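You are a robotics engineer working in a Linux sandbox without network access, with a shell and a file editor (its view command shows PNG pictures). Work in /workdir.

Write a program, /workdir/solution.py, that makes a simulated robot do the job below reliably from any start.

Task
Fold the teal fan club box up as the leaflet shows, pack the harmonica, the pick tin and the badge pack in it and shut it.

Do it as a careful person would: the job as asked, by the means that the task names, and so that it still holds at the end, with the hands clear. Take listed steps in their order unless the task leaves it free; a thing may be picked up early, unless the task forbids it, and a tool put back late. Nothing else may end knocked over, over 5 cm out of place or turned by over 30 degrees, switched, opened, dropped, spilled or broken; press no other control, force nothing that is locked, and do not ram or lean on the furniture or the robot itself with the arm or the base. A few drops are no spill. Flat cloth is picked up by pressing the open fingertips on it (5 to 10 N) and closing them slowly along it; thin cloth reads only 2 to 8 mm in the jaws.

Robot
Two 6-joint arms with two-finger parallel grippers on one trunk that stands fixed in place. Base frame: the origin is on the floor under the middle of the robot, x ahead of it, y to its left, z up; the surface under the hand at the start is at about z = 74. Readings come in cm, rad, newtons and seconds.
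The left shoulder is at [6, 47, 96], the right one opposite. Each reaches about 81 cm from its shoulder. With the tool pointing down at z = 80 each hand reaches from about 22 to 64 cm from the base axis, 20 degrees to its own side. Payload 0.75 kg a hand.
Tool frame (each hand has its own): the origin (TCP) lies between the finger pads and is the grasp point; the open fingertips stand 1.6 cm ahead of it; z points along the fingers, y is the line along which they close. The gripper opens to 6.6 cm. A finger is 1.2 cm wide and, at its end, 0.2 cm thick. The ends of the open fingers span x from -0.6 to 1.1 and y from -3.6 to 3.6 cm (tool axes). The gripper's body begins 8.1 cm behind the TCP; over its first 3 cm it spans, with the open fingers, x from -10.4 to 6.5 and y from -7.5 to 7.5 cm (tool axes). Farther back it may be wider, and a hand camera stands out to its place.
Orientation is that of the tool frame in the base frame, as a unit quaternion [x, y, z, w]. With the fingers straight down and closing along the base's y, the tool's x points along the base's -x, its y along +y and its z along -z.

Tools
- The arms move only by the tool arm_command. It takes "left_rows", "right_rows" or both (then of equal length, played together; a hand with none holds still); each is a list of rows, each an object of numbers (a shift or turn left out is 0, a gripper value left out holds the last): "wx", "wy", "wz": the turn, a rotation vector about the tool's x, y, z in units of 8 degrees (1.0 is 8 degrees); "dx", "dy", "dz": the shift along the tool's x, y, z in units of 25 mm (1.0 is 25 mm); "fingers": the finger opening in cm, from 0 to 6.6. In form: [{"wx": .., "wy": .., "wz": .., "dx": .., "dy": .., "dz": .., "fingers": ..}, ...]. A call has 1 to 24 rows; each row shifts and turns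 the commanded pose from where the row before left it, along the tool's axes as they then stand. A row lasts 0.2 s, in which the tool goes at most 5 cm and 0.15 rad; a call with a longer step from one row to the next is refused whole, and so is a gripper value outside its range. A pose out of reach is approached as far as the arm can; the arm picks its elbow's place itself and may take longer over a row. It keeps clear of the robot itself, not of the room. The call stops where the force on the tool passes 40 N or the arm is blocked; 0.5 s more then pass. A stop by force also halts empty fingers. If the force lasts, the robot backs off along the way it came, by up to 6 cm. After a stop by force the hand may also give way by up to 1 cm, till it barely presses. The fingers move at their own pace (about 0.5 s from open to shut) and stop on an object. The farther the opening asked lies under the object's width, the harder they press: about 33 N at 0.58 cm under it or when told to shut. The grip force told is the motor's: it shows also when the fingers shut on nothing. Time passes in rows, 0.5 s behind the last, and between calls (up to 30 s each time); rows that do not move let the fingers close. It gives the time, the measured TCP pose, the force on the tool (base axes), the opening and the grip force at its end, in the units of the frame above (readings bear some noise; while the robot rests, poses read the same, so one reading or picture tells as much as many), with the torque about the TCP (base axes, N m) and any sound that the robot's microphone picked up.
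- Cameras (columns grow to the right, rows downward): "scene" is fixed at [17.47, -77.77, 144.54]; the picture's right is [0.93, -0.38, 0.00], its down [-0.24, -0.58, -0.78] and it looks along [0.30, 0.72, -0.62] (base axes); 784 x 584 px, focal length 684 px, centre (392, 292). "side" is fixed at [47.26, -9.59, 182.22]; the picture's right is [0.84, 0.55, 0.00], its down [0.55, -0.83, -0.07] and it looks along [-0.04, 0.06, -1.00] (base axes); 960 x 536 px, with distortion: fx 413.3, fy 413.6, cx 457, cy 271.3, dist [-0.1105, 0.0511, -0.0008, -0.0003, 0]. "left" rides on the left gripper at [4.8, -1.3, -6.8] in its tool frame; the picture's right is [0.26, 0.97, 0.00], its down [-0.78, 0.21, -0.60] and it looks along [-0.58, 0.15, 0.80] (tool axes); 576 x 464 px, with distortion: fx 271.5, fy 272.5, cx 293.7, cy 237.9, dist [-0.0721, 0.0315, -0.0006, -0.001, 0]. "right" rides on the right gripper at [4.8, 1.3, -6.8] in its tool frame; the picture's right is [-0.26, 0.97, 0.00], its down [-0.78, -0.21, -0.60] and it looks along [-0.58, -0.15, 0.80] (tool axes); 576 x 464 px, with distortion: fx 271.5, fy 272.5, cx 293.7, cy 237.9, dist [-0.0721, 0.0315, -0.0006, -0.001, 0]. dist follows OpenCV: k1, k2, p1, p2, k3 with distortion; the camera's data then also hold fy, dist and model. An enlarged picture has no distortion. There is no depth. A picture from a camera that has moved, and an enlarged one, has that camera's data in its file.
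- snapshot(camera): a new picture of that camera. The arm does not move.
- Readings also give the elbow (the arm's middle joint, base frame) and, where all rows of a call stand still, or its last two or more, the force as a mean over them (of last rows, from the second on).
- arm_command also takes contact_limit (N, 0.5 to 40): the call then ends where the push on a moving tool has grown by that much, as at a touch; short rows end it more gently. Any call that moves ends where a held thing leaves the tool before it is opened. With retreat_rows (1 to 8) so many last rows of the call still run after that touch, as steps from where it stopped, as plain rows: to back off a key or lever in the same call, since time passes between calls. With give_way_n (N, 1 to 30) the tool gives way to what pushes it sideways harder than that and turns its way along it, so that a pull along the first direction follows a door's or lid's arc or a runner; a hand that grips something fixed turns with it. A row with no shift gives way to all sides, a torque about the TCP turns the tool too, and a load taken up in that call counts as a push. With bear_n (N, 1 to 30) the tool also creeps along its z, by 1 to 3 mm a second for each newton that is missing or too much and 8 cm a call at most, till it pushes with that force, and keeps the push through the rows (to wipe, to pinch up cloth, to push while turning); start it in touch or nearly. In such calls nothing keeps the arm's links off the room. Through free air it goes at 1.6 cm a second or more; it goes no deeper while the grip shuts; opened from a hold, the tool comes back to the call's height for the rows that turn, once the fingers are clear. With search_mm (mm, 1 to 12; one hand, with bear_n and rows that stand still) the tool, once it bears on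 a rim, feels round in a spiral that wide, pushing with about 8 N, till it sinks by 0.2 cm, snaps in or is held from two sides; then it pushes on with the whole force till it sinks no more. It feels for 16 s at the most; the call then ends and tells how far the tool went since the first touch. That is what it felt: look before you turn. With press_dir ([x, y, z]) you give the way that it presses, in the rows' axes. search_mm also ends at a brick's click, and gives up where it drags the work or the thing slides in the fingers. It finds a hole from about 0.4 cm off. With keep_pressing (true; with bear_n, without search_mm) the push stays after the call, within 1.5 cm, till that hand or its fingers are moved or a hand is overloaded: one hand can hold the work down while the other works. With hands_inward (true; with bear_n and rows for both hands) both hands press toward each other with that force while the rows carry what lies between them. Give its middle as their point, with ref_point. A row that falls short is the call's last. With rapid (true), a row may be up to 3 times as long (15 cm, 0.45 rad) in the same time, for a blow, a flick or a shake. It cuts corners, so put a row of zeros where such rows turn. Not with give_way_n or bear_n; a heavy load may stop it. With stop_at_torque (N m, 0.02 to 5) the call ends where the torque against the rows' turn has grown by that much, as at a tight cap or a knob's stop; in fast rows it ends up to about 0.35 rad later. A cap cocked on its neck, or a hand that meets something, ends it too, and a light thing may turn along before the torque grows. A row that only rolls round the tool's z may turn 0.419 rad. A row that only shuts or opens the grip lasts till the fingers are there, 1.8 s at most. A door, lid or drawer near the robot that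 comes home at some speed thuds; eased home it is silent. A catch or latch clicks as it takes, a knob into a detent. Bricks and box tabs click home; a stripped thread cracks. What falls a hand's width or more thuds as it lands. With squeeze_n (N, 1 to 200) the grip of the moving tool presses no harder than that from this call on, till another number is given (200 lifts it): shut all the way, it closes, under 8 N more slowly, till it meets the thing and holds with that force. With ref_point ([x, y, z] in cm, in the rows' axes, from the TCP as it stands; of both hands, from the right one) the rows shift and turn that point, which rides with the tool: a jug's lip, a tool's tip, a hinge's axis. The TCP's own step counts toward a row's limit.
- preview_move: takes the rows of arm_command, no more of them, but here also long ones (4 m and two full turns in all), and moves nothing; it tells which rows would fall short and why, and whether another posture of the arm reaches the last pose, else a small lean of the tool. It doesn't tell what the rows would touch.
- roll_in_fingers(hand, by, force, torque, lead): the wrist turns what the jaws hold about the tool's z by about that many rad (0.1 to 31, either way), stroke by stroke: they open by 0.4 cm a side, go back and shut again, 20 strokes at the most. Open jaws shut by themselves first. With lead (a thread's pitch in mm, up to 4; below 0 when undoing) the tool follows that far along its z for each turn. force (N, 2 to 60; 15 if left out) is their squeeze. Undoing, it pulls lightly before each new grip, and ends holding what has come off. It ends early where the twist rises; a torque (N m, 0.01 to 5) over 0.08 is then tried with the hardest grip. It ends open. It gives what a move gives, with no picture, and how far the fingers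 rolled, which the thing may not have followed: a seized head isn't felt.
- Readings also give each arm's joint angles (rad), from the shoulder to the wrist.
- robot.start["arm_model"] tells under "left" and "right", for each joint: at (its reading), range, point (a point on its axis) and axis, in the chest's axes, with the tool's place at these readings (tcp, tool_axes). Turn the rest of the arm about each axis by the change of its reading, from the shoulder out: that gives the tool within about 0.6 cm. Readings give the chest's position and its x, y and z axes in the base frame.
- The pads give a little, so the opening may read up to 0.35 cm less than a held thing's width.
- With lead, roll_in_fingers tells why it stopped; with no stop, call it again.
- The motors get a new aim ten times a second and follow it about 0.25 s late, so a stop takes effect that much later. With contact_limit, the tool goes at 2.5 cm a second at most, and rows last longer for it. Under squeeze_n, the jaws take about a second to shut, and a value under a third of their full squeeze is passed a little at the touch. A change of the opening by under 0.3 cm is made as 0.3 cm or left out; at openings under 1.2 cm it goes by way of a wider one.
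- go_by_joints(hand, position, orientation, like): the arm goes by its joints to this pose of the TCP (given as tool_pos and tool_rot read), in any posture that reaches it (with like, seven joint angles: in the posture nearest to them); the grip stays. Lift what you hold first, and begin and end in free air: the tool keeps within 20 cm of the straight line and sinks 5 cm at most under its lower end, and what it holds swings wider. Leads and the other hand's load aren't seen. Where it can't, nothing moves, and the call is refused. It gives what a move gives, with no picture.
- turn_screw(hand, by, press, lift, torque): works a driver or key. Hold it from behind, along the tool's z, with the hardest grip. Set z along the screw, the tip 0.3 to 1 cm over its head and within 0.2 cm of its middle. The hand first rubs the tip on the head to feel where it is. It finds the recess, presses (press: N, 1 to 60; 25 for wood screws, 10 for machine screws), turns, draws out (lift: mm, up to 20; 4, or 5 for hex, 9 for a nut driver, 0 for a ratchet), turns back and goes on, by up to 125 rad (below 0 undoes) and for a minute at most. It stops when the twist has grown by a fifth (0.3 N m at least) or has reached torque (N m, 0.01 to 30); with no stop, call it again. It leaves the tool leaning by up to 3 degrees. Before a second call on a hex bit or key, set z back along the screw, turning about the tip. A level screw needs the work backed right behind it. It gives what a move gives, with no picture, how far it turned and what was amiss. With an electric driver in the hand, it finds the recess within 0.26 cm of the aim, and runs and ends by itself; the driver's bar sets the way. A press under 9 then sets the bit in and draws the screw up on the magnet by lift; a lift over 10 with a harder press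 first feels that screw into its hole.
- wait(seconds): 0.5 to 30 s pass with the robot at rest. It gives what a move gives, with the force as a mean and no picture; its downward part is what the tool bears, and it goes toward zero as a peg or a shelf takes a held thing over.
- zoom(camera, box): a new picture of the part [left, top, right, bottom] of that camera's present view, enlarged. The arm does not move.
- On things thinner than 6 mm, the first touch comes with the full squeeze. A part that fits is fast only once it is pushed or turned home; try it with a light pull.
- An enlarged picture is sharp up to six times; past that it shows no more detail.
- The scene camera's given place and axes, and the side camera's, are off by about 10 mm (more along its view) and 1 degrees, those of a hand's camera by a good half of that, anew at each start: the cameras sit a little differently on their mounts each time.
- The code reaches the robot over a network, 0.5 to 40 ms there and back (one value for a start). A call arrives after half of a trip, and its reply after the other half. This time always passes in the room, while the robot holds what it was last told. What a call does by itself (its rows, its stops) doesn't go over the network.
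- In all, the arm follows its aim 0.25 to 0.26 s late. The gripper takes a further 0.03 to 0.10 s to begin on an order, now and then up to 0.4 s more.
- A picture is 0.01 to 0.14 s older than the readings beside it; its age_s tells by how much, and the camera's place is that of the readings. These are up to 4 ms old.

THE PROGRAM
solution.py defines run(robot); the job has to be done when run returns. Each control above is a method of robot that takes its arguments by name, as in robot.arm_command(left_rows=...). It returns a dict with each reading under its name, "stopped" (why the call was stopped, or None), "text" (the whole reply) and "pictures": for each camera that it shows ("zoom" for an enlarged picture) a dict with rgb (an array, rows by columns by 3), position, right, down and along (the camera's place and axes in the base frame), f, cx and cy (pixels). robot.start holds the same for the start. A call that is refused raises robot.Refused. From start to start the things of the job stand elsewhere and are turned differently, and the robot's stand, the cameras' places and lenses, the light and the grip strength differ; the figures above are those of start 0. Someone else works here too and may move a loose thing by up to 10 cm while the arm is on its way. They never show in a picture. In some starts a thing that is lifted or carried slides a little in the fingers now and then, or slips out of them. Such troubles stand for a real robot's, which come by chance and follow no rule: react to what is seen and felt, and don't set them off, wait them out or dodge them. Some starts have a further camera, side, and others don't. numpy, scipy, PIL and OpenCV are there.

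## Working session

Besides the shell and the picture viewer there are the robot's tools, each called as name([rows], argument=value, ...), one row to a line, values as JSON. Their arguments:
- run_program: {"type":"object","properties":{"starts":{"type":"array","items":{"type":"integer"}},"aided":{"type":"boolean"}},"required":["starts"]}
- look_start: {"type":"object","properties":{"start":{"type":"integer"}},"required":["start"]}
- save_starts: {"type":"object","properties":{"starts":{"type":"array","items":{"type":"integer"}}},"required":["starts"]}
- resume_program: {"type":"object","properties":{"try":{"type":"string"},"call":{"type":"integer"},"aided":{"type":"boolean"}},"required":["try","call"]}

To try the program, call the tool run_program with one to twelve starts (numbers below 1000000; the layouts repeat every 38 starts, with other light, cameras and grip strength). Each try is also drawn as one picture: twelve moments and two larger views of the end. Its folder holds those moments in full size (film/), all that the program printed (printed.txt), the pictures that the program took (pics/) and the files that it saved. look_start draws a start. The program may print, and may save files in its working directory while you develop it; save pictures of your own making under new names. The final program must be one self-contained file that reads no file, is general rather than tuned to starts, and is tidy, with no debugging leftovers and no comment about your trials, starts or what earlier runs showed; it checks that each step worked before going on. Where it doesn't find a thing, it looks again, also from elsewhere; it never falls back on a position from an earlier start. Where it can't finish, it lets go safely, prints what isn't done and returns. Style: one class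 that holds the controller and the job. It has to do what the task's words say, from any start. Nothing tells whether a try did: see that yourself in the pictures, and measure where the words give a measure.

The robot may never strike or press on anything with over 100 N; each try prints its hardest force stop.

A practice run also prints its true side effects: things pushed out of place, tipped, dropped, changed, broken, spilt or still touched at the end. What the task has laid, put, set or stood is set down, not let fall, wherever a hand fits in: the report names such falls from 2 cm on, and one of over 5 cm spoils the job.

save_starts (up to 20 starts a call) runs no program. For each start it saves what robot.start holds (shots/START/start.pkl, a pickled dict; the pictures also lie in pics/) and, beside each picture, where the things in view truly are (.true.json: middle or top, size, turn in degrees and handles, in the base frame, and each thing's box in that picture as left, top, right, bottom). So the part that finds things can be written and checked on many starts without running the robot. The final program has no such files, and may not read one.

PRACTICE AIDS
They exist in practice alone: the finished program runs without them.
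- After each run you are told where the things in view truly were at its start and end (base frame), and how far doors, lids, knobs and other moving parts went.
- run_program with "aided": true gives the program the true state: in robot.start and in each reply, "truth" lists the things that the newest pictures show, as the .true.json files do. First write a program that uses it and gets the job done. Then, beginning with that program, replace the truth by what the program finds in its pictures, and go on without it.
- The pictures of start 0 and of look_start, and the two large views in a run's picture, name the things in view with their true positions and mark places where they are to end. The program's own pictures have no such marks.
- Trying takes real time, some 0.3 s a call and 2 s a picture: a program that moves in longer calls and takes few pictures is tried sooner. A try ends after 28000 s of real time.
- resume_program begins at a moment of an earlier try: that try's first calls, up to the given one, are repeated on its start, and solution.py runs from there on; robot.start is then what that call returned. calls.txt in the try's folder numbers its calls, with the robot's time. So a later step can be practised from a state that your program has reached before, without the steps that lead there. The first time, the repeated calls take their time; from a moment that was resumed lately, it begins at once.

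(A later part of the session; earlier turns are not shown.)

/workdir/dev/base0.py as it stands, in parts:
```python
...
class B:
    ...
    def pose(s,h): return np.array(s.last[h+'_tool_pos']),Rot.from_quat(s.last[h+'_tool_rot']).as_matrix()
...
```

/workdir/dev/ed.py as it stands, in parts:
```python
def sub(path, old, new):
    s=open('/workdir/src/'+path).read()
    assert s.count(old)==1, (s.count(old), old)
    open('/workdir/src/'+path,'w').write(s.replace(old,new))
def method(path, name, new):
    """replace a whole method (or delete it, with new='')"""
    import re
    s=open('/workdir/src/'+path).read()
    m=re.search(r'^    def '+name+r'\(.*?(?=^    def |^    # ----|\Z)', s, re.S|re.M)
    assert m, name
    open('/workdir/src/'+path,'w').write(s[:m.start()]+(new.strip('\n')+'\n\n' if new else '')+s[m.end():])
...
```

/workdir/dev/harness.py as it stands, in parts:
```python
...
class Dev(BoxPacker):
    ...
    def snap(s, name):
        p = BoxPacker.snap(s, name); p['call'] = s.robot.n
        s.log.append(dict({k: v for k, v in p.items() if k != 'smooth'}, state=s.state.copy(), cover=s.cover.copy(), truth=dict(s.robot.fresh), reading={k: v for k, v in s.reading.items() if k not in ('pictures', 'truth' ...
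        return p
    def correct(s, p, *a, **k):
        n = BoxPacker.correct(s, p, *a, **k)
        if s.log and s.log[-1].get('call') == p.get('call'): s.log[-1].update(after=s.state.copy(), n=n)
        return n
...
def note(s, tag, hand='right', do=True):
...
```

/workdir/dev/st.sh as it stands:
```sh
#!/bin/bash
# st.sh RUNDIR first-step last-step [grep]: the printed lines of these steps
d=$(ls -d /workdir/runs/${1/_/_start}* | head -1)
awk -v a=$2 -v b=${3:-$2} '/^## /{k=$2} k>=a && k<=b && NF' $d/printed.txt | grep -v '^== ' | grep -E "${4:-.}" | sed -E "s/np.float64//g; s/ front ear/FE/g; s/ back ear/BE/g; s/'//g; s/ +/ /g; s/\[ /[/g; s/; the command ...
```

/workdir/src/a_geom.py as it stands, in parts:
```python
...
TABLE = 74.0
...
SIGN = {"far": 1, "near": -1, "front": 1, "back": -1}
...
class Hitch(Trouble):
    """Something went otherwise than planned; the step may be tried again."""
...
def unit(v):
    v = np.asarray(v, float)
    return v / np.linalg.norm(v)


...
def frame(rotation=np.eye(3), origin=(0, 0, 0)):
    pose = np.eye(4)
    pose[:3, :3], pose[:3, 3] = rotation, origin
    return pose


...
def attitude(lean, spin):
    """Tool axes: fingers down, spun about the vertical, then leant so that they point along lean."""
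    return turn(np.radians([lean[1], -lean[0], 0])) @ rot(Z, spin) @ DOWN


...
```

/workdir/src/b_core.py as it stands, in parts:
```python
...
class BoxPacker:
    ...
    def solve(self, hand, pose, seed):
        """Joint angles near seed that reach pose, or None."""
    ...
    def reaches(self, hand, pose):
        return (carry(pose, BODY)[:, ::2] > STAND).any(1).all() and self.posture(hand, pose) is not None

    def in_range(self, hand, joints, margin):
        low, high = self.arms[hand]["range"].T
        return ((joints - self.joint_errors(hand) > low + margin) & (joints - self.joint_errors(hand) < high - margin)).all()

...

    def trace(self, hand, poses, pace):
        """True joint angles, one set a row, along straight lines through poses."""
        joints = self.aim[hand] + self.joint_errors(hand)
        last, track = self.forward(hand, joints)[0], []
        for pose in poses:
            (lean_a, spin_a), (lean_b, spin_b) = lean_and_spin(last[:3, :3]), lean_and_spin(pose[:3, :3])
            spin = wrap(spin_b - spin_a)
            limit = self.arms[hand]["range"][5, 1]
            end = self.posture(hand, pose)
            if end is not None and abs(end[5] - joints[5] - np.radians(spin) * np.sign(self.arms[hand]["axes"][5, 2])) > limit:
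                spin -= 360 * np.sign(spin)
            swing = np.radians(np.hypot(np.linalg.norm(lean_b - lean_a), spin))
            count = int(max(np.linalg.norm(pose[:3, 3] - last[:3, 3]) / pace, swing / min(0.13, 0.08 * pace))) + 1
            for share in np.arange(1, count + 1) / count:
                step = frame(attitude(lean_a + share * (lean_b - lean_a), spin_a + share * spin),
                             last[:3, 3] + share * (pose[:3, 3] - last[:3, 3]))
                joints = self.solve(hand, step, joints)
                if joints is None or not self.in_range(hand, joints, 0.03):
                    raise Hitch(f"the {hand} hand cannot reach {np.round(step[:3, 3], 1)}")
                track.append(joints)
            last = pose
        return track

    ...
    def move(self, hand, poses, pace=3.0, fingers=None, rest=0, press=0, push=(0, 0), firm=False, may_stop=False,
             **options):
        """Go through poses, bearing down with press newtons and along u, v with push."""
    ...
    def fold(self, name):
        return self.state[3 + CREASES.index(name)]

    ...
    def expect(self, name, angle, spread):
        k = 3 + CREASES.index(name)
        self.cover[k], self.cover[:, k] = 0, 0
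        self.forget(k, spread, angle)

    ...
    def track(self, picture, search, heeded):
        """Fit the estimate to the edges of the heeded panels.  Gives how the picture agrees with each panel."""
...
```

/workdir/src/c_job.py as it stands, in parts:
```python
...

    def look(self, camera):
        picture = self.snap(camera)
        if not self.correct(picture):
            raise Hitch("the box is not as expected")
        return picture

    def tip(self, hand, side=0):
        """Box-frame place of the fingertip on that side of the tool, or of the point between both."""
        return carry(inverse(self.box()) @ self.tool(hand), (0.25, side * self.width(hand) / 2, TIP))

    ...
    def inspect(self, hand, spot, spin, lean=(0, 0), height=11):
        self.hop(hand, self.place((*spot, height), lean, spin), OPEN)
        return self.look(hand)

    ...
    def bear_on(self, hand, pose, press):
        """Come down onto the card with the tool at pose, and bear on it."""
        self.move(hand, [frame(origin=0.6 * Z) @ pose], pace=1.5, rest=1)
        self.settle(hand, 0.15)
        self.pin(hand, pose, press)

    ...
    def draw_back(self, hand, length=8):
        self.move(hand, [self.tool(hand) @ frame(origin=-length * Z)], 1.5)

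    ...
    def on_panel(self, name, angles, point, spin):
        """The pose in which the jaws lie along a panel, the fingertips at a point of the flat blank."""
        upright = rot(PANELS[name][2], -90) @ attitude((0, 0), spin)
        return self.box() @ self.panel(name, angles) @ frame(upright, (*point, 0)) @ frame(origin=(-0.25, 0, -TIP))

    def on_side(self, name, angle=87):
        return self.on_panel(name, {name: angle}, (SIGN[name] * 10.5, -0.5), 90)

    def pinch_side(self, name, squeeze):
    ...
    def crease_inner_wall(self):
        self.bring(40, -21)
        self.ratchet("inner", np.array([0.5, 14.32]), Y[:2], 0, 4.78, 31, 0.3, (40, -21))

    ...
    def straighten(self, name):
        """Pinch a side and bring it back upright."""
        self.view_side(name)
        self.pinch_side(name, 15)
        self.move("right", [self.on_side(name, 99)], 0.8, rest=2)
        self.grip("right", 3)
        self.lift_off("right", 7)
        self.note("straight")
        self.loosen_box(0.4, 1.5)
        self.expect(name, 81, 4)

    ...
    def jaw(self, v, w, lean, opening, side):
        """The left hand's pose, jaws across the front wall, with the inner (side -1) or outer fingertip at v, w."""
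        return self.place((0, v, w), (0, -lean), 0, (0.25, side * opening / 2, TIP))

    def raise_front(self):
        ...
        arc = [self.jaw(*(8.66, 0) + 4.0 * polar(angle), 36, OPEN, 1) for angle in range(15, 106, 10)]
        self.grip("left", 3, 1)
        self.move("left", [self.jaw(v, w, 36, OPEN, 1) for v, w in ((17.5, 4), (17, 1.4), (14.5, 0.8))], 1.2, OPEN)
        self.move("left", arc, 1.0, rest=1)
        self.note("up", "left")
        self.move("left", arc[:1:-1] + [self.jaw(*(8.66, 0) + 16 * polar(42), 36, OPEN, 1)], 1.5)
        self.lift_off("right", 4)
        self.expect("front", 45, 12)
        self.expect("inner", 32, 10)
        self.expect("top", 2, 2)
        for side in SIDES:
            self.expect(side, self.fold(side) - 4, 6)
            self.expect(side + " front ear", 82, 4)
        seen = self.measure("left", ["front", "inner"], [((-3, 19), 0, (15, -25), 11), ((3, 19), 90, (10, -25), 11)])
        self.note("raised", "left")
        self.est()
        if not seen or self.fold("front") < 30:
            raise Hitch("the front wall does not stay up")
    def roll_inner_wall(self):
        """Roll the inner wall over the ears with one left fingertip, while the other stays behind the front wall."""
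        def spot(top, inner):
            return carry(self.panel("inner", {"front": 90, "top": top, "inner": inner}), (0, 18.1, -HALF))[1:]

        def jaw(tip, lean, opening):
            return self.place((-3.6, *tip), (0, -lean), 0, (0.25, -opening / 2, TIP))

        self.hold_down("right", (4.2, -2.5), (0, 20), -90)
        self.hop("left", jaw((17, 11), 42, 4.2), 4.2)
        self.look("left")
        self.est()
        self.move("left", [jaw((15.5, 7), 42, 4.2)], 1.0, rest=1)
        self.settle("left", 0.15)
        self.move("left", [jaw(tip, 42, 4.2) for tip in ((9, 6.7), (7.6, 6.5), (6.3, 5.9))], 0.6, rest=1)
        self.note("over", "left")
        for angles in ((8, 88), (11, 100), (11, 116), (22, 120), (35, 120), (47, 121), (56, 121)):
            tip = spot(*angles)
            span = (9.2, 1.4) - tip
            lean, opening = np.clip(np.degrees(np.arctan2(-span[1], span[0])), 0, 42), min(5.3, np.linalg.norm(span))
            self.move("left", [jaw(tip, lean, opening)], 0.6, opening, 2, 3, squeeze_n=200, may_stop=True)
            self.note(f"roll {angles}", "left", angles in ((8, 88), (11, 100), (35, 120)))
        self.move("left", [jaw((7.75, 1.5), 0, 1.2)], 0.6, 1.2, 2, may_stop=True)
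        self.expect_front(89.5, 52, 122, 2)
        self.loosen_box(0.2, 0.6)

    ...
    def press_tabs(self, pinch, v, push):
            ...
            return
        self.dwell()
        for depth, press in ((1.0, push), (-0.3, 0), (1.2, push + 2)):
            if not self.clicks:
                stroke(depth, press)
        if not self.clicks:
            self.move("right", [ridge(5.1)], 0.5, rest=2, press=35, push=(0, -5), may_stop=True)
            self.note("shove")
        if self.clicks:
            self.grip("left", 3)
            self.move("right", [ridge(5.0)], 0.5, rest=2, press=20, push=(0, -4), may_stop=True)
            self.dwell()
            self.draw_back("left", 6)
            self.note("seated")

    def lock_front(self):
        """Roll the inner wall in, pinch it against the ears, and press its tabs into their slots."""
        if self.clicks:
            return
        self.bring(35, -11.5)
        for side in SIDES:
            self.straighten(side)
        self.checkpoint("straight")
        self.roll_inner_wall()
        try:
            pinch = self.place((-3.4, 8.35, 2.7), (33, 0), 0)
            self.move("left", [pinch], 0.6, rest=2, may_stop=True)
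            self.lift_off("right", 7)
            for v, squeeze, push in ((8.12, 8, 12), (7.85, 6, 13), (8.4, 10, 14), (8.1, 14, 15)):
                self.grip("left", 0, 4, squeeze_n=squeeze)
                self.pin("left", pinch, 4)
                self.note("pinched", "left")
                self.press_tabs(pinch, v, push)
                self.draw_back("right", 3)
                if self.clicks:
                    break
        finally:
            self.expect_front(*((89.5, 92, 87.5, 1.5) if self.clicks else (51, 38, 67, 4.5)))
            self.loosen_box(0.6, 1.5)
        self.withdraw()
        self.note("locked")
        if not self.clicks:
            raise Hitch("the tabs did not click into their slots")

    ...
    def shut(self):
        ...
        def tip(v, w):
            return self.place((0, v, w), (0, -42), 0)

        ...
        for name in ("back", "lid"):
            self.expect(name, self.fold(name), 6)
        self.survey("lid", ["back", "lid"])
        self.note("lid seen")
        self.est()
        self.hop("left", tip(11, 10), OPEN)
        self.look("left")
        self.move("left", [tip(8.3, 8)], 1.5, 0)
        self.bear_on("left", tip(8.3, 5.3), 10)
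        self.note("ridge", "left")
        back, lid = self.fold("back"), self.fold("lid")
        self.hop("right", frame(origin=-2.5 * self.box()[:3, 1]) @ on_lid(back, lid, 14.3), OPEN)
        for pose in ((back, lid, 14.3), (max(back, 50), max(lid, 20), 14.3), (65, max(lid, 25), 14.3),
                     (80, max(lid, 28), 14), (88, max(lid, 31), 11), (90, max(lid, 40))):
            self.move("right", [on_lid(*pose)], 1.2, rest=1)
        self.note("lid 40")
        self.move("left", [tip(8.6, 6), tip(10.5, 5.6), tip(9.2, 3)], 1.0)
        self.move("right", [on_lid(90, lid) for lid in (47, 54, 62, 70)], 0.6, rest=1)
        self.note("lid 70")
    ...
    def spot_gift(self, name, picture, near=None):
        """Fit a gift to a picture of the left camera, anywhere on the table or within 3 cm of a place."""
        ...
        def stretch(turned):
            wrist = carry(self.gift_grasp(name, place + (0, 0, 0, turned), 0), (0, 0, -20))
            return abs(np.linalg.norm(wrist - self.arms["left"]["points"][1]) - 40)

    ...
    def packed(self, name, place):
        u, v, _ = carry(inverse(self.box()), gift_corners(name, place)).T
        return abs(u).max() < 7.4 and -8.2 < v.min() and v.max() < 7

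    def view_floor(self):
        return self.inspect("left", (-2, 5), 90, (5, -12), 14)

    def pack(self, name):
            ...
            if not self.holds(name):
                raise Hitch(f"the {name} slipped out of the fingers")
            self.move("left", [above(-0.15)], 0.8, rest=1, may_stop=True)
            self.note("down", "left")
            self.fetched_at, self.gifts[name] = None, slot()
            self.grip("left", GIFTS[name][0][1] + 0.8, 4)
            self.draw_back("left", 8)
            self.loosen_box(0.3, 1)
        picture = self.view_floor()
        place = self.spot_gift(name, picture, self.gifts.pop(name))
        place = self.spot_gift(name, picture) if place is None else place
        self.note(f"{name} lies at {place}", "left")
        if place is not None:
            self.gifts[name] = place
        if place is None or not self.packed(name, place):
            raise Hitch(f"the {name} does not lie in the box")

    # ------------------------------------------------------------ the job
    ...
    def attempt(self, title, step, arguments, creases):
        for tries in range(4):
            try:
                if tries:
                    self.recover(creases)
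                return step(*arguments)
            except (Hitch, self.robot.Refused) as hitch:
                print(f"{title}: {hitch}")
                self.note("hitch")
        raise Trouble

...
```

```bash
cd /workdir && cat src/a_geom.py && cat dev/full.py dev/ed.py
```

```text
"""Fold the teal mailer box as its leaflet shows, pack the three gifts and shut the lid.

Lengths are in cm and fold angles in degrees.  The box frame has its origin in the middle
of the floor panel: u points to the far side, v to the front wall, w up.
"""
import itertools
import re

import cv2
import numpy as np
from scipy.ndimage import gaussian_filter1d
from scipy.spatial.transform import Rotation

TABLE = 74.0
HALF = 0.15  # half the card's thickness
HANDS = ("left", "right")
OPEN = 6.6
TIP = 1.6  # the fingertips' lead over the TCP
DOWN = np.diag([-1.0, 1.0, -1.0])
X, Y, Z = np.eye(3)
SIGN = {"far": 1, "near": -1, "front": 1, "back": -1}
SIDES = ("near", "far")
STAND = 20.0, 84.0  # the robot's stand lies nearer than this x and lower than this z
BODY = np.array([(-10.4, 0, -8.1), (-10.4, 0, -13), (6.5, 0, -5.8), (0, -7.5, -8.1), (0, 7.5, -8.1)])
# Size of each gift; its place in the box (u, v, yaw); and its tilt as it is set down there, which
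# keeps the fingers off the walls and the wrist within reach.
GIFTS = {"harmonica": ((10.2, 2.7, 1.9), (-0.5, -5.0, 180), 32),
         "pick tin": ((6.2, 4.6, 1.9), (-2.9, 1.8, 90), 5),
         "badge pack": ((8.5, 5.0, 2.0), (3.3, 1.7, 90), -10)}
BOARD = 0.9  # thickness of the board that the gifts lie on


class Trouble(Exception):
    """A step could not be done."""


class Hitch(Trouble):
    """Something went otherwise than planned; the step may be tried again."""


# ---------------------------------------------------------------- geometry

def unit(v):
    v = np.asarray(v, float)
    return v / np.linalg.norm(v)


def turn(vector):
    """Rotation matrix of a rotation vector in radians."""
    return cv2.Rodrigues(np.asarray(vector, float))[0]


def rot(axis, degrees):
    return turn(unit(axis) * np.radians(degrees))


def rotvec(matrix):
    return Rotation.from_matrix(matrix).as_rotvec()


def frame(rotation=np.eye(3), origin=(0, 0, 0)):
    pose = np.eye(4)
    pose[:3, :3], pose[:3, 3] = rotation, origin
    return pose


def about(point, rotation):
    return frame(rotation, point - rotation @ point)


def inverse(pose):
    return frame(pose[:3, :3].T, -pose[:3, :3].T @ pose[:3, 3])


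def carry(pose, points):
    return np.asarray(points, float) @ pose[:3, :3].T + pose[:3, 3]


def twist(six):
    return frame(turn(six[3:]), six[:3])


def polar(degrees):
    return np.array([np.cos(np.radians(degrees)), np.sin(np.radians(degrees))])


def wrap(degrees):
    return (degrees + 180) % 360 - 180


def within(polygon, points):
    a, b = polygon, np.roll(polygon, -1, 0)
    x, y = points[:, :1], points[:, 1:2]
    cut = (b[:, 0] - a[:, 0]) * (y - a[:, 1]) / (b[:, 1] - a[:, 1] + 1e-12) + a[:, 0]
    return (((a[:, 1] > y) != (b[:, 1] > y)) & (x < cut)).sum(1) % 2 == 1


def attitude(lean, spin):
    """Tool axes: fingers down, spun about the vertical, then leant so that they point along lean."""
    return turn(np.radians([lean[1], -lean[0], 0])) @ rot(Z, spin) @ DOWN


def lean_and_spin(rotation):
    along = rotation[:, 2]
    size = np.hypot(*along[:2])
    lean = along[:2] / max(size, 1e-9) * np.degrees(np.arctan2(size, -along[2]))
    upright = turn(np.radians([-lean[1], lean[0], 0])) @ rotation
    return lean, np.degrees(np.arctan2(-upright[0, 1], upright[1, 1]))


# ---------------------------------------------------------------- the blank

def make_panels():
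    """Name -> (parent, point on the crease, crease axis, anticlockwise outline when flat)."""
    def mirrored(half):
        return half + [(-u, v) for u, v in half[::-1]]

    panels = {
        "floor": (None, (0, 0), (1, 0), mirrored([(8.15, -8.66), (8.15, 8.66)])),
        "front": ("floor", (0, 8.66), (1, 0), mirrored([(8.15, 8.66), (8.15, 13.66)])),
        "top": ("front", (0, 13.66), (1, 0), mirrored([(7.82, 13.66), (7.82, 14.32)])),
        "inner": ("top", (0, 14.32), (1, 0), mirrored(
            [(7.82, 14.32), (7.57, 19.1), (6.15, 19.1), (5.95, 19.4), (2.95, 19.4), (2.75, 19.1)])),
        "back": ("floor", (0, -8.66), (-1, 0), mirrored([(8.15, -13.66), (8.15, -8.66)])),
        "lid": ("back", (0, -13.66), (-1, 0), mirrored([(7.82, -29.8), (7.82, -13.66)])),
        "flap": ("lid", (0, -29.8), (-1, 0), mirrored([(6.05, -33.95), (7.2, -29.8)])),
    }
    for name, sign in (("near", -1), ("far", 1)):
        parts = {
            "": ("floor", (8.15, 0), (0, -sign), [(8.15, -8.33), (13.15, -8.33), (13.15, 8.33), (8.15, 8.33)]),
            " front ear": (name, (0, 8.33), (1, 0),
                           [(8.45, 8.33), (12.98, 8.33), (12.98, 12.15), (12.0, 14.26), (8.45, 14.26)]),
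            " back ear": (name, (0, -8.33), (-1, 0),
                          [(8.45, -14.14), (11.98, -14.14), (12.98, -12.1), (12.98, -8.33), (8.45, -8.33)]),
            " wing": ("lid", (7.82, 0), (0, -sign), [(7.82, -29.1), (11.87, -27.6), (11.87, -18.8), (10.92, -16.95),
                                                     (9.83, -15.47), (8.85, -14.68), (7.82, -14.27)]),
        }
        for part, (parent, (u, v), axis, outline) in parts.items():
            panels[name + part] = (parent, (sign * u, v), axis, [(sign * a, b) for a, b in outline][::sign])
    return {name: (parent, np.array([*point, 0.0]), np.array([*axis, 0.0]), np.array(outline, float))
            for name, (parent, point, axis, outline) in panels.items()}


PANELS = make_panels()
NAMES = list(PANELS)
CREASES = NAMES[1:]
SEARCHED_WITH = {"front": "inner", "back": "lid"}
SLOTS = [np.array([(u + a * 1.8, 8.0 + b * 0.21) for a, b in ((-1, -1), (-1, 1), (1, 1), (1, -1))])
         for u in (-4.45, 4.45)]


def carried_by(crease, panel):
    return panel is not None and (panel == crease or carried_by(crease, PANELS[panel][0]))


CARRIES = np.array([[carried_by(crease, panel) for panel in NAMES] for crease in CREASES])


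def springback(angle):
    """The angle at which a crease comes to rest after being bent that far."""
    return max(0, 0.6 * (angle - 15))


def panel_frames(box, angles):
    frames = {"floor": box}
    for name, angle in zip(CREASES, angles):
        parent, point, axis, _ = PANELS[name]
        frames[name] = frames[parent] @ about(point, rot(axis, angle))
    return np.array([frames[name] for name in NAMES])


def make_edges(step=0.5):
    """Points along all cut edges: panel number, place on the flat blank, direction."""
    outlines = [(k, PANELS[name][3]) for k, name in enumerate(NAMES)] + [(0, slot) for slot in SLOTS]
    panel, place, way = [], [], []
    for k, outline in outlines:
        for a, b in zip(outline, np.roll(outline, -1, 0)):
            count = int(np.linalg.norm(b - a) / step)
            for share in (np.arange(count) + 0.5) / max(count, 1):
                point, along = a + share * (b - a), unit(b - a)
                beyond = (point + 0.05 * np.array([along[1], -along[0]]))[None]
                crease = any(within(other, beyond)[0] for _, other in outlines[:len(NAMES)])
                in_slot = any(within(slot, beyond)[0] for slot in SLOTS)
                panel.append((k, crease and not in_slot))
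                place.append([*point, 0])
                way.append([*along, 0])
    return np.array(panel)[:, 0], np.array(panel)[:, 1] == 1, np.array(place), np.array(way)


EDGE_PANEL, EDGE_IS_CREASE, EDGE_PLACE, EDGE_WAY = make_edges()


def first_hit(frames, eye, rays):
    """How far along each ray the first panel lies, and its number (-1 for none)."""
    depth, which = np.full(len(rays), np.inf), np.full(len(rays), -1)
    for k, pose in enumerate(frames):
        start, way = carry(inverse(pose), eye), rays @ pose[:3, :3]
        for face in (-HALF, HALF):
            reach = (face - start[2]) / np.where(abs(way[:, 2]) < 1e-9, 1e-9, way[:, 2])
            spot = (start + reach[:, None] * way)[:, :2]
            hit = (reach > 0) & (reach < depth) & within(PANELS[NAMES[k]][3], spot)
            if k == 0:
                hit &= ~within(SLOTS[0], spot) & ~within(SLOTS[1], spot)
            depth[hit], which[hit] = reach[hit], k
    return depth, which


# ---------------------------------------------------------------- pictures

def read_picture(data):
    axes = np.column_stack([data["right"], data["down"], data["along"]])
    return {"rgb": data["rgb"],
            "smooth": cv2.GaussianBlur(data["rgb"].astype("f4"), (0, 0), 0.8),
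            "pose": frame(Rotation.from_matrix(axes).as_matrix(), data["position"]),
            "lens": np.array([[data["f"], 0, data["cx"] - 0.5], [0, data.get("fy", data["f"]), data["cy"] - 0.5],
                              [0, 0, 1.0]]),
            "dist": np.array(data.get("dist", np.zeros(5)), float)}


def project(picture, pose, points):
    """Pixels of base-frame points for a camera at pose; far outside the picture for points behind it."""
    local = carry(inverse(pose), points)
    depth = np.maximum(local[..., 2], 1e-3)
    x, y = np.clip(local[..., 0] / depth, -3, 3), np.clip(local[..., 1] / depth, -3, 3)
    k1, k2, p1, p2, k3 = picture["dist"]
    r = x * x + y * y
    gain = 1 + r * (k1 + r * (k2 + r * k3))
    bent = np.stack([x * gain + 2 * p1 * x * y + p2 * (r + 2 * x * x),
                     y * gain + p1 * (r + 2 * y * y) + 2 * p2 * x * y], -1)
    return np.where(local[..., 2:] > 1, bent * np.diag(picture["lens"])[:2] + picture["lens"][:2, 2], -1e4)


def rays_of(picture, pose, pixels):
    flat = cv2.undistortPoints(np.asarray(pixels, float).reshape(-1, 1, 2), picture["lens"], picture["dist"])
    return np.column_stack([flat.reshape(-1, 2), np.ones(len(flat))]) @ pose[:3, :3].T


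def in_view(picture, pixels, margin=3):
    height, width = picture["rgb"].shape[:2]
    return ((pixels > margin) & (pixels < (width - 1 - margin, height - 1 - margin))).all(-1)


def colours_at(picture, pixels):
    return cv2.remap(picture["smooth"], pixels[..., 0].astype("f4"), pixels[..., 1].astype("f4"), cv2.INTER_LINEAR)


def tealness(colours):
    return (colours[..., 1] - colours[..., 0]) / (colours[..., 1] + colours[..., 0] + 12)


def visible_edges(picture, pose, frames, wanted=True):
    """Where the camera sees a teal face end: edge number, point in its panel, pixel, outward normal."""
    own = frames[EDGE_PANEL]

    def placed(local):
        return np.einsum("nij,nj->ni", own[:, :3, :3], local) + own[:, :3, 3]

    def pixels_of(local):
        return project(picture, pose, placed(local))

    middle = pixels_of(EDGE_PLACE)
    normal = (pixels_of(EDGE_PLACE + 0.05 * EDGE_WAY) - middle)[:, ::-1] * (1, -1)
    normal /= np.linalg.norm(normal, axis=1)[:, None] + 1e-9
    normal *= np.sign(((pixels_of(EDGE_PLACE + 0.05 * np.cross(EDGE_WAY, Z)) - middle) * normal).sum(1))[:, None]
    face = np.sign(((pose[:3, 3] - own[:, :3, 3]) * own[:, :3, 2]).sum(1))
    cut_width = 2 * ((pixels_of(EDGE_PLACE - HALF * face[:, None] * Z) - middle) * normal).sum(1)
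    face = np.where(EDGE_IS_CREASE & (cut_width > 0), -face, face)
    cut_width = np.where(EDGE_IS_CREASE, 0, np.maximum(cut_width, 0))
    local = EDGE_PLACE + HALF * face[:, None] * Z
    pixels = pixels_of(local)
    index = np.flatnonzero(in_view(picture, pixels) & normal.any(1) & wanted)
    if len(index):
        beyond = pixels[index] + (cut_width[index, None] + 1) * normal[index]
        depth, behind = first_hit(frames, pose[:3, 3], rays_of(picture, pose, beyond))
        free = depth > carry(inverse(pose), placed(local)[index])[:, 2] + 0.8
        index = index[free & ((behind < 0) | (cut_width[index] > 1.5))]
    return index, local[index], pixels[index], normal[index]


def best_peak(strength, allowed, steps, reach):
    """For each row, the offset of the strongest allowed peak (nearer ones are favoured) and its height."""
    peak = (strength >= np.roll(strength, 1, 1)) & (strength > np.roll(strength, -1, 1))
    score = np.where(peak & allowed & (abs(steps) <= reach), strength * np.exp(-0.5 * (steps / reach) ** 2), 0)
    rows, k = np.arange(len(score)), np.clip(score.argmax(1), 1, len(steps) - 2)
    a, b, c = strength[rows, k - 1], strength[rows, k], strength[rows, k + 1]
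    return steps[k] + 0.25 * (a - c) / np.minimum(a - 2 * b + c, -1e-6), score.max(1)


def match_outline(picture, pixels, normals, reach):
    """Search along each normal for the end of the teal: found, offset."""
    steps = np.arange(-np.max(reach) - 6, np.max(reach) + 6.01, 0.5)
    colours = colours_at(picture, pixels[:, None] + steps[None, :, None] * normals[:, None])
    red, teal = colours[..., 0], tealness(colours)
    inside, red_inside = np.roll(teal, 4, 1), np.roll(red, 4, 1)
    tan_outside = np.max([(np.roll(teal, -k, 1) < 0.5 * inside) & (np.roll(red, -k, 1) > 1.05 * red_inside)
                          for k in (2, 4, 7)], 0)
    fall = np.gradient(gaussian_filter1d(red - colours[..., 1], 1.0, axis=1), axis=1)
    offset, score = best_peak(fall, (inside > 0.1) & tan_outside, steps, np.reshape(reach, (-1, 1)))
    return score > 1, offset


def edge_votes(picture, pixels, normals):
    """How well the picture bears out these edges."""
    if len(pixels) == 0:
        return 0
    found = match_outline(picture, pixels, normals, 4.0)[0]
    inside = colours_at(picture, (pixels - 5 * normals)[None])[0]
    return np.where(found, 1, -0.3 * (tealness(inside) > 0.1) - (tealness(inside) < -0.06) * (inside[:, 0] > 70)).sum()


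def agreement(picture, pose, frames, wanted):
    """For each panel, how many of the wanted edge points the picture shows, and how many it belies."""
    index, _, pixels, normals = visible_edges(picture, pose, frames, wanted)
    if len(index) == 0:
        return np.zeros((2, len(NAMES)))
    found = match_outline(picture, pixels, normals, 3.0)[0]
    inside, outside = (teal_evidence(colours_at(picture, (pixels + k * normals)[None])[0]) for k in (-4, 8))
    bare = first_hit(frames, pose[:3, 3], rays_of(picture, pose, pixels + 8 * normals))[1] < 0
    belied = ~found & ((inside < 0) | (inside + outside == 2) & bare)
    return np.array([np.bincount(EDGE_PANEL[index], counted, len(NAMES)) for counted in (found, belied)])


MAP_ORIGIN, MAP_CELL, MAP_SHAPE = np.array([0.0, -80.0]), 0.5, (200, 280)
MAP_XY = MAP_ORIGIN + MAP_CELL * np.dstack(np.meshgrid(*map(np.arange, MAP_SHAPE), indexing="ij"))


def from_above(picture, pose, height, places=MAP_XY):
    """The picture's colours on a level grid; black where it shows nothing."""
    points = np.dstack([places, np.full(places.shape[:2], height)])
    return colours_at(picture, project(picture, pose, points))


def teal_evidence(colours):
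    """1 for the card's teal, -1 for anything else that is bright, 0 for the robot and for shade."""
    teal = tealness(colours)
    return (teal > 0.12) * 1.0 - ((teal < -0.04) & (colours[..., 0] > 60))


def silhouette_score(evidence, corners, view, yaw):
    """For each cell of a map, how well the box fits there; corners are its panels', view is the line of sight."""
    half = 90
    mask = np.zeros((2 * half + 1,) * 2, "u1")
    for panel in corners:
        turned = panel @ rot(Z, yaw).T
        cells = (turned - turned[:, 2:] * view / view[2])[:, :2] / MAP_CELL + half
        cv2.fillPoly(mask, [np.round(cells[:, ::-1]).astype("i4")], 1)
    template = 2.0 * mask - cv2.dilate(mask, np.ones((13, 13), "u1"))
    return cv2.filter2D(evidence, -1, template / mask.sum(), borderType=cv2.BORDER_CONSTANT)


def chroma(colours):
    """Log ratios of red to green and of green to blue."""
    return -np.diff(np.log(colours + 4), axis=-1)


def wood_colour(picture):
    colours = picture["smooth"]
    return np.median(colours[(tealness(colours) < -0.04) & (colours[..., 0] > 70)], 0)


def gift_evidence(name, colours, wood):
    """1 for a gift's colours, -1 for others, 0 for what may hide them: the fingers, deep shade and glare."""
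    red, yellow = np.moveaxis(chroma(colours) - chroma(wood), -1, 0)
    light = colours.max(-1) / wood.max()
    if name == "pick tin":
        own = (red > 0.32) & (yellow < -0.1)
    elif name == "badge pack":
        own = (yellow > 0.2) & (abs(red) < 0.3)
    else:
        own = (yellow < -0.2) & (abs(red + 0.22) < 0.13) & (light > 0.5) | (abs(red - 0.35) < 0.17) & (abs(yellow + 0.1) < 0.15)
    unsure = (light < 0.3) | (colours[..., 1] > 1.35 * wood[1]) & (name == "badge pack")
    return np.where(own & (light > 0.2), 1.0, unsure - 1.0)


def gift_corners(name, place):
    """The corners, lower four first, of a gift that lies at place (x, y, z of its underside, yaw)."""
    corners = [(a / 2, b / 2, c) for c in (0, 1) for a, b in ((-1, -1), (1, -1), (1, 1), (-1, 1))]
    return carry(frame(rot(Z, place[3]), place[:3]), np.multiply(corners, GIFTS[name][0]))


def covered(evidence, pixels):
    """The evidence within the convex hull of these pixels."""
    mask = np.zeros(evidence.shape, "u1")
    cv2.fillConvexPoly(mask, cv2.convexHull(np.round(16 * np.clip(pixels, -2000, 2000)).astype("i4")), 1, shift=4)
    return evidence[mask > 0]
VERBOSE=(7,11,12,13,14,15)
def experiment(j): steps(j)
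def sub(path, old, new):
    s=open('/workdir/src/'+path).read()
    assert s.count(old)==1, (s.count(old), old)
    open('/workdir/src/'+path,'w').write(s.replace(old,new))
def method(path, name, new):
    """replace a whole method (or delete it, with new='')"""
    import re
    s=open('/workdir/src/'+path).read()
    m=re.search(r'^    def '+name+r'\(.*?(?=^    def |^    # ----|\Z)', s, re.S|re.M)
    assert m, name
    open('/workdir/src/'+path,'w').write(s[:m.start()]+(new.strip('\n')+'\n\n' if new else '')+s[m.end():])
J='c_job.py';C='b_core.py';G='a_geom.py'
```

```bash
cd /workdir && cp -r src src_v5 && cat > /tmp/e1.py <<'EOF'
exec(open('/workdir/dev/ed.py').read())
# 1 reach
sub(C,'''                step = frame(attitude(lean_a + share * (lean_b - lean_a), spin_a + share * spin),
                             last[:3, 3] + share * (pose[:3, 3] - last[:3, 3]))
                joints = self.solve(hand, step, joints)
                if joints is None or not self.in_range(hand, joints, 0.03):
                    raise Hitch(f"the {hand} hand cannot reach {np.round(step[:3, 3], 1)}")
                track.append(joints)
''','''                joints = self.stretch(hand, last[:3, 3] + share * (pose[:3, 3] - last[:3, 3]),
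                                      lean_a + share * (lean_b - lean_a), spin_a + share * spin, joints)
                track.append(joints)
''')
sub(C,'''    def trace(self, hand, poses, pace):
''','''    def stretch(self, hand, point, lean, spin, seed):
        """True joint angles near seed for a pose; out of reach, the tool leans out, the more so in free air."""
        away = unit((point - self.arms[hand]["points"][0])[:2])
        for extra in range(0, 31 if point[2] > TABLE + 9 else 5):
            joints = self.solve(hand, frame(attitude(lean + extra * away, spin), point), seed)
            if joints is not None and self.in_range(hand, joints, 0.03):
                return joints
        raise Hitch(f"the {hand} hand cannot reach {np.round(point, 1)}")

    def trace(self, hand, poses, pace):
''')
# 4 look
method(J,'look','''
    def look(self, camera):
        """Correct the estimate by a picture; where that is unclear, the scene camera has to bear the estimate out."""
        picture, before = self.snap(camera), self.state[:2].copy()
        if not self.correct(picture):
            if not self.correct(self.snap("scene"), search=False) or np.linalg.norm(self.state[:2] - before) > 1.5:
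                raise Hitch("the box is not as expected")
        return picture
''')
# 3 side pinch
sub(J,'''    def on_side(self, name, angle=87):
        return self.on_panel(name, {name: angle}, (SIGN[name] * 10.5, -0.5), 90)
''','''    def on_side(self, name, beyond=0):
        """The right hand's pose on a standing side; once the front wall is locked, that is quite upright."""
        return self.on_panel(name, {name: (90.5 if self.clicks else 87) + beyond}, (SIGN[name] * 10.5, -0.5), 90)
''')
sub(J,'self.on_side(name, 99)','self.on_side(name, 12)')
# 2 roll
sub(J,'4.78, 31, 0.3, (40, -21))','4.78, 48, 0.3, (40, -21))')
sub(J,'''        self.expect("inner", 32, 10)
''','''        self.expect("inner", self.fold("inner"), 10)
''')
sub(J,'''        self.move("left", [jaw(tip, 42, 4.2) for tip in ((9, 6.7), (7.6, 6.5), (6.3, 5.9))], 0.6, rest=1)
''','''        rise = np.interp(self.fold("top") + self.fold("inner"), (30, 90), (1.2, 0))
        sweep = (9.5, 6.7 + rise / 2), (7.6, 6.5 + rise), (6.2, 6.1 + rise), (5.7, 5.7 + rise / 2)
        self.move("left", [jaw(tip, 42, 4.2) for tip in sweep], 0.6, rest=1)
''')
sub(J,'''            self.note(f"roll {angles}", "left", angles in ((8, 88), (11, 100), (35, 120)))
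''','''            self.note(f"roll {angles} over {self.tip('left', -1)[2] - tip[1]:.2f}", "left", angles in ((8, 88), (11, 100), (35, 120)))
            if angles == (11, 116) and self.tip("left", -1)[2] > tip[1] + 1.0:
                raise Hitch("the inner wall came to lie on the ears")
''')
sub(J,'''        self.roll_inner_wall()
        try:
''','''        try:
            self.roll_inner_wall()
''')
sub(J,'''        for tries in range(4):
            try:
                if tries:''','''        for tries in range(5):
            try:
                if tries:''')
sub(J,'''        return self.inspect("left", (-2, 5), 90, (5, -12), 14)''','''        return self.inspect("left", (-2, 1.5), 90, (8, -20), 14)''')
EOF
python3 /tmp/e1.py; W=150 dev/st.sh 067_0 1 2000 roll | head -24; W=150 dev/st.sh 067_2 1 2000 roll | head -12; cat dev/build.py | head -80; cat dev/harness.py 2>/dev/null | head -120; ls dev
```

```text
 roll (8,88) 448 (36,-11.2,0,0) {top: 22.9,inner: 60.5,nearFE: 134.0} aim [-3.6 6.76 3.63] is [-2.92 7.01 3.88] F [-3 9 11.] w 5.28 1.2
 roll (11,100) 450 (36,-11.2,0,0) {top: 24.8,near: 78.1,nearFE: 130.6} aim [-3.6 7.08 2.92] is [-2.82 6.86 3.96] F [-6 12 18.] w 5.3 1.5
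 roll (35,120) 454 (36,-11.2,0,0) {top: 15.4,inner: 72.8,nearFE: 125.7} aim [-3.6 7.87 1.79] is [-2.84 6.67 4.84] F [-5 10 24.] w 3.55 23.9
 roll (8,88) 598 (35.4,-11.1,0,0) {front: 85.9,top: 62.7,inner: 35.7,near: 84.7,nearFE: 95.6,far: 84.8,farFE: 97.7} aim [-3.6 6.76 3.63] is [-3.56 7.0
 roll (11,100) 600 (35.5,-11.1,0,0) {top: 72.5,inner: 40.5,near: 86.6,nearFE: 89.1,far: 87.9,farFE: 92.5} aim [-3.6 7.08 2.92] is [-3.57 7.31 2.67] F 
 roll (35,120) 604 (35.5,-11.1,0,0) {front: 88.4,top: 91.9,inner: 58.8,near: 89.3,farFE: 89.5} aim [-3.6 7.87 1.79] is [-3.66 7.87 1.84] F [-3 3 3.] w
 roll (8,88) 415 (34.2,-11.4,-1,0) {inner: 82.5,nearFE: 101.2,farFE: 106.0} aim [-3.6 6.76 3.63] is [-3.21 6.9 3.49] F [-3 6 7.] w 5.29 1.0
 roll (11,100) 417 (34.2,-11.4,-1,0) {inner: 85.3,farFE: 104.3} aim [-3.6 7.08 2.92] is [-3.15 6.88 3.49] F [-2 7 11.] w 5.33 2.0
 roll (35,120) 425 (34.3,-11.4,-1,0) {front: 90.4,top: 22.9,inner: 126.9,near: 86.4,nearFE: 89.8,far: 86.4,farFE: 89.8} aim [-3.6 7.87 1.79] is [-3.31
import sys,glob,base64,zlib,pickle,re
# build.py exp.py [RUN_START:step ...]  |  build.py final
src=''.join(open(f).read() for f in sorted(glob.glob('/workdir/src/*.py'))).rstrip()+'\n'
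if sys.argv[1]!='final':
    cks=[]
    for a in sys.argv[2:]:
        r,k=a.split(':');r=r.replace('_','_start');d=pickle.load(open(f'/workdir/runs/{r}/ck_{"s"*k.isdigit()}{k}.pkl','rb'))
        d.setdefault('step',int(k)-1 if k.isdigit() else 7);cks.append(d);print(r,'call',d['n0'])
    saved=base64.b64encode(zlib.compress(pickle.dumps(cks))).decode() if cks else None
    src+=open('/workdir/dev/harness.py').read()+f'SAVED={saved!r}\n'+open(sys.argv[1]).read()
else:
    src=re.sub(r'^ *self\.(note|est|checkpoint)\(.*\n','',src,flags=re.M)+'\n\ndef run(robot):\n    BoxPacker(robot).run()\n'
compile(src,'s','exec');open('/workdir/solution.py','w').write(src)

import pickle, base64, zlib, traceback, time
np.set_printoptions(precision=2, suppress=True, linewidth=220)
SHORT = {'right side':'near','left side':'far','right front ear':'near front ear','left front ear':'far front ear','right back ear':'near back ear','left back ear':'far back ear','front wall':'front','wall top':'top','inner wall':'inner','back wall':'back','lid':'lid','lid flap':'flap','right lid wing':'near wing','left lid wing':'far wing'}
class Proxy:
    def __init__(s, robot, n0=0):
        s.r, s.start, s.Refused, s.n, s.truth, s.fresh = robot, robot.start, robot.Refused, n0, {}, {}
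        s.take(robot.start)
    def take(s, r):
        if 'truth' in r:
            s.fresh = {}
            for o in r['truth']:
                n = o['name'].replace('teal fan club box', '').strip() or 'box'
                s.truth[SHORT.get(n, n)] = s.fresh[SHORT.get(n, n)] = o
    def __getattr__(s, name):
        def f(**k):
            s.n += 1
            r = getattr(s.r, name)(**k); s.take(r)
            if r.get('stopped'): print('   STOPPED call', s.n, r['stopped'])
            for l in r['text'].split('\n'):
                if any(w in l.lower() for w in ('sound', 'click', 'thud', 'hear', 'short', 'crack')): print('   NOTE call', s.n, l[:200])
            return r
        return f
class Dev(BoxPacker):
    def __init__(s, robot, saved=None):
        s.log, s.moves = [], []
        if saved:
            s.__dict__.update(min(pickle.loads(zlib.decompress(base64.b64decode(saved))), key=lambda d: abs(d['reading']['time']-robot.start['time'])+np.abs(np.subtract(d['reading']['right_tool_pos'], robot.start['right_tool_pos'])).sum()*(not globals().get('MOCK')))); s.robot = Proxy(robot, s.n0)
            s.__dict__.setdefault('holding', dict.fromkeys(HANDS)); s.__dict__.setdefault('shown', 0)
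            if 'slack' not in s.__dict__: s.slack={h:np.zeros(6) for h in HANDS}; s.learnt={h:np.zeros((2,6)) for h in HANDS}
        else:
            BoxPacker.__init__(s, Proxy(robot))
    def checkpoint(s, name):
        s.n0 = s.robot.n
        d = {k: v for k, v in s.__dict__.items() if k not in ('robot', 'log', 'moves')}
        d['reading'] = {k: v for k, v in s.reading.items() if k not in ('pictures', 'truth')}
        pickle.dump(d, open(f'ck_{name}.pkl', 'wb')); print('== checkpoint', name, 'call', s.n0, 't', s.reading['time'])
    def play(s, rows, **o):
        ok = BoxPacker.play(s, rows, **o)
        for h in rows: s.moves.append((s.robot.n, h, s.aim[h].copy(), s.slack[h].copy(), s.read_joints(h), s.read_pose(h), s.command[h].copy(), s.reading[h+'_ft_force']+s.reading[h+'_ft_torque']))
        return ok
    def snap(s, name):
        p = BoxPacker.snap(s, name); p['call'] = s.robot.n
        s.log.append(dict({k: v for k, v in p.items() if k != 'smooth'}, state=s.state.copy(), cover=s.cover.copy(), truth=dict(s.robot.fresh), reading={k: v for k, v in s.reading.items() if k not in ('pictures', 'truth', 'text')}))
        return p
    def correct(s, p, *a, **k):
        n = BoxPacker.correct(s, p, *a, **k)
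        if s.log and s.log[-1].get('call') == p.get('call'): s.log[-1].update(after=s.state.copy(), n=n)
        return n
    def tr(s, tag=''):
        t = s.robot.fresh; b = t.get('box')
        print('  ', tag, 'call', s.robot.n, 'true', b and (b['centre'], wrap(b['yaw']+180), b['tilt']), {k: round(t[k]['now']) for k in CREASES if k in t and abs(t[k]['now']) >= .5}, 'est', s.state[BOX])
    def cheat(s):
        for k in CREASES:
            if k in s.robot.fresh: s.state[3+CREASES.index(k)] = s.robot.fresh[k]['now']
    def say(s, hand, tag='', point=(0, 0, TIP)):
        T = s.tool(hand); A = s.forward(hand, s.aim[hand]+s.joint_errors(hand))[0]; I = inverse(s.box())
        print('  ', tag, hand, 'aim', carry(I@A, point), 'is', carry(I@T, point), 'F', np.array(s.reading[hand+'_ft_force'])@s.box()[:3,:3], 'w', s.reading[hand+'_grip_width'], s.reading[hand+'_grasp_force'])
    def peek(s, tag, hand='right', part=(0.25, 0, TIP), cam='scene'):
        s.snap(cam); t = s.robot.fresh; b = t.get('box'); T = s.tool(hand); A = s.forward(hand, s.aim[hand]+s.joint_errors(hand))[0]; I = inverse(s.box())
        print(' ', tag, s.robot.n, b and (*b['centre'], wrap(b['yaw']+180), b['tilt']), {k: round(t[k]['now'],1) for k in CREASES if k in t and abs(t[k]['now']) >= .7}, 'aim', carry(I@A, part), 'is', carry(I@T, part), 'F', (np.array(s.reading[hand+'_ft_force'])@s.box()[:3,:3]).round(0), 'w', s.reading[hand+'_grip_width'], s.reading[hand+'_grasp_force'])
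    def dump(s):
        pickle.dump(dict(log=s.log, moves=s.moves, arms=s.arms, mount=s.mount), open('log.pkl', 'wb'))
def run(robot):
    j = Dev(robot, SAVED)
    try: experiment(j)
    except Exception: print(traceback.format_exc())
    j.dump(); print('\n' * 3000)
def note(s, tag, hand='right', do=True):
    fresh = s.log and s.log[-1]['call'] == s.robot.n
    if not do or not (fresh or getattr(s, 'step', 0) in VERBOSE or tag in ('hitch', 'end', 'locked', 'seated', 'shut')): return
    if s.robot.truth:
        if not fresh: s.snap(getattr(s, 'notecam', 'scene'))
        t = s.robot.fresh; b = t.get('box')
    else: t = {}; b = None
    A = s.forward(hand, s.aim[hand]+s.joint_errors(hand))[0]; I = inverse(s.box())
    print(' ', tag, s.robot.n, b and (*b['centre'], wrap(b['yaw']+180), b['tilt']), changed(s, t), 'aim', carry(I@A, (.25,0,TIP)), 'is', s.tip(hand), 'F', (np.array(s.reading[hand+'_ft_force'])@s.box()[:3,:3]).round(0), 'w', s.width(hand), s.squeeze(hand))
def changed(s, t):
    last = s.__dict__.setdefault('last', {}); out = {}
    for k in CREASES:
        if k in t and abs(t[k]['now']-last.get(k, 0)) >= 1.5: out[k] = last[k] = round(t[k]['now'], 1)
    for k in GIFTS:
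        if k in t and np.abs(np.subtract(t[k]['centre'], last.get(k, 0))).max() > .25: last[k] = t[k]['centre']; out[k] = (*t[k]['centre'], t[k]['yaw'], t[k]['tilt'])
    return out
Dev.note = note
def est(s):
    t = s.robot.truth
    print('   est', s.state[BOX].round(1), {k: (round(s.fold(k)), round(s.doubt(k))) for k in CREASES if k in t and (abs(s.fold(k)-t[k]['now']) > 3 or s.doubt(k) > 4)})
Dev.est = est
VERBOSE = ()
def steps(j, a=None, b=99):
    if a is None: a = getattr(j, 'step', -1) + 1
    P = list(j.plan())
    if a == 0: j.find_blank()
    for k in range(a, min(b, len(P))):
        print('##', k, P[k][0]); j.step = k; j.attempt(*P[k]); j.checkpoint(f's{k+1}')
    if b >= len(P): j.withdraw(); j.note('end'); print('FINAL', {k: round(j.robot.truth[k]['now']) for k in CREASES if k in j.robot.truth})
agree.py
base0.py
build.py
cal.py
cal1.py
cal2.py
cal3.py
clear.py
e1.py
e10.py
e11.py
e12.py
e13.py
e14.py
e15.py
e16.py
e17.py
e18.py
e19.py
e2.py
e20.py
e21.py
e22.py
e23.py
e24.py
e3.py
e4.py
e5.py
e6.py
e7.py
e8.py
e9.py
ed.py
fing.py
full.py
harness.py
kp.py
layouts.py
leads.py
lib.py
mock.py
mont.py
mont_items.py
moves.py
mv.py
p.sh
pr.sh
qual.py
rej.py
replay.py
retrack.py
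show.py
srch.py
st.sh
sum.sh
t_col.py
t_find.py
t_pack.py
vis.py
```

```bash
cd /workdir && for s in 0 1 2 5 7 8 11 12 13 14 15; do grep -h "roll (" runs/067_start$s/printed.txt | sed -E 's/.*roll (\([0-9, ]+\)).*aim \[([^]]*)\] is \[([^]]*)\].*/\1 \2 \3/' | awk -v s=$s '{printf "%s%s:%.2f ", $1,$2,$8-$5} END{print " start",s}'; done
```

```text
(8,88):0.25 (11,100):1.04 (35,120):3.05 (8,88):-0.18 (11,100):-0.25 (35,120):0.05  start 0
(8,88):-0.29 (11,100):-0.02 (35,120):0.08  start 1
(8,88):-0.14 (11,100):0.57 (35,120):0.06  start 2
(8,88):0.06 (11,100):0.90 (35,120):0.42  start 5
(8,88):-0.35 (11,100):-0.19 (35,120):-0.09  start 7
(8,88):0.20 (11,100):1.03 (35,120):2.95 (8,88):-0.30 (11,100):-0.35 (35,120):-0.07  start 8
(8,88):-0.11 (11,100):0.51 (35,120):-0.08  start 11
(8,88):0.12 (11,100):0.88 (35,120):2.82 (8,88):-0.40 (11,100):-0.36 (35,120):-0.27  start 12
(8,88):-0.16 (11,100):-0.13 (35,120):0.46  start 13
(8,88):-0.10 (11,100):0.33 (35,120):-0.11  start 14
(8,88):-0.13 (11,100):0.45 (35,120):0.42  start 15
```

```bash
cd /workdir && cat > /tmp/e2.py <<'EOF'
exec(open('/workdir/dev/ed.py').read())
sub(J,'''            if angles == (11, 116) and self.tip("left", -1)[2] > tip[1] + 1.0:''','''            if self.tip("left", -1)[2] > tip[1] + 1.7:''')
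sub(J,'''                self.draw_back("right", 3)
                if self.clicks:
                    break
''','''                if self.clicks:
                    break
                self.draw_back("right", 3)
''')
sub(J,'''        self.bear_on("left", tip(8.3, 5.3), 10)
        self.note("ridge", "left")
''','''        self.bear_on("left", tip(8.3, 5.3), 10)
        self.note("ridge", "left")
''')
sub(J,'''        picture = self.view_floor()
        place = self.spot_gift(name, picture, self.gifts.pop(name))
        place = self.spot_gift(name, picture) if place is None else place
        self.note(f"{name} lies at {place}", "left")
        if place is not None:
            self.gifts[name] = place
        if place is None or not self.packed(name, place):
            raise Hitch(f"the {name} does not lie in the box")
''','''        self.check_packed(name)
''')
method(J,'view_floor','''
    def check_packed(self, name):
        """See that a gift lies on the floor of the box, clear of where the wings and the flap go."""
        for spot, spin, lean in (((-2, 1.5), 90, (8, -20)), ((-1, 2), 0, (0, -25)), ((0, 4), -90, (10, -12))):
            if self.reaches("left", self.place((*spot, 14), lean, spin)):
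                place = self.spot_gift(name, self.inspect("left", spot, spin, lean, 14), self.gifts[name])
                self.note(f"{name} lies at {place}", "left")
                if place is not None and self.packed(name, place):
                    return
        del self.gifts[name]
        raise Hitch(f"the {name} does not lie in the box")
''')
EOF
python3 /tmp/e2.py; python3 dev/build.py dev/full.py && timeout 500 python3 dev/mock.py 2 2>&1 | tail -40
```

```text
FINAL {'front': 60, 'top': 60, 'inner': 60, 'back': 60, 'lid': 60, 'flap': 60, 'near': 60, 'near front ear': 60, 'near back ear': 60, 'near wing': 60, 'far': 60, 'far front ear': 60, 'far back ear': 60, 'far wing': 60}
ok 848 1076
hands/stand/table/card/items {1: [9.0, 0.0, 2.7, 2.1, 9.0], 4: [9.0, 4.8, 2.1, 0.1, 9.0], 5: [4.2, 1.3, 2.1, 0.1, 9.0], 7: [2.1, 1.3, 5.8, 0.1, 0.9], 10: [9.0, 1.0, 2.5, 2.1, 9.0]}
```

```bash
cd /workdir && python3 dev/build.py dev/full.py 067_2:12 067_5:12 067_11:12 067_8:12 067_12:12; ls runs | tail -5; cat dev/p.sh
```

```text
067_start2 call 709
067_start5 call 724
067_start11 call 840
067_start8 call 941
067_start12 call 1020
067_start16
067_start2
067_start5
067_start7
067_start8
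#!/bin/bash
d=$(ls -d /workdir/runs/* | tail -1); [ -n "$1" ] && d=$(ls -d /workdir/runs/${1/_/_start}* | head -1); echo $d
grep -v '^$' $d/printed.txt | grep -v 'left the tool' | sed -E "s/np.float64//g; s/ front ear/FE/g; s/ back ear/BE/g; s/'//g; s/ +/ /g; s/\[ /[/g; s/; the commanded pose.*//; s/\(the readings.*//; s/([0-9])\.0([,)])/\1\2/g; s/([0-9])\. /\1 /g; s/ \{\}//; s/74\.[12], //; s/, /,/g" | cut -c1-${W:-200}
```

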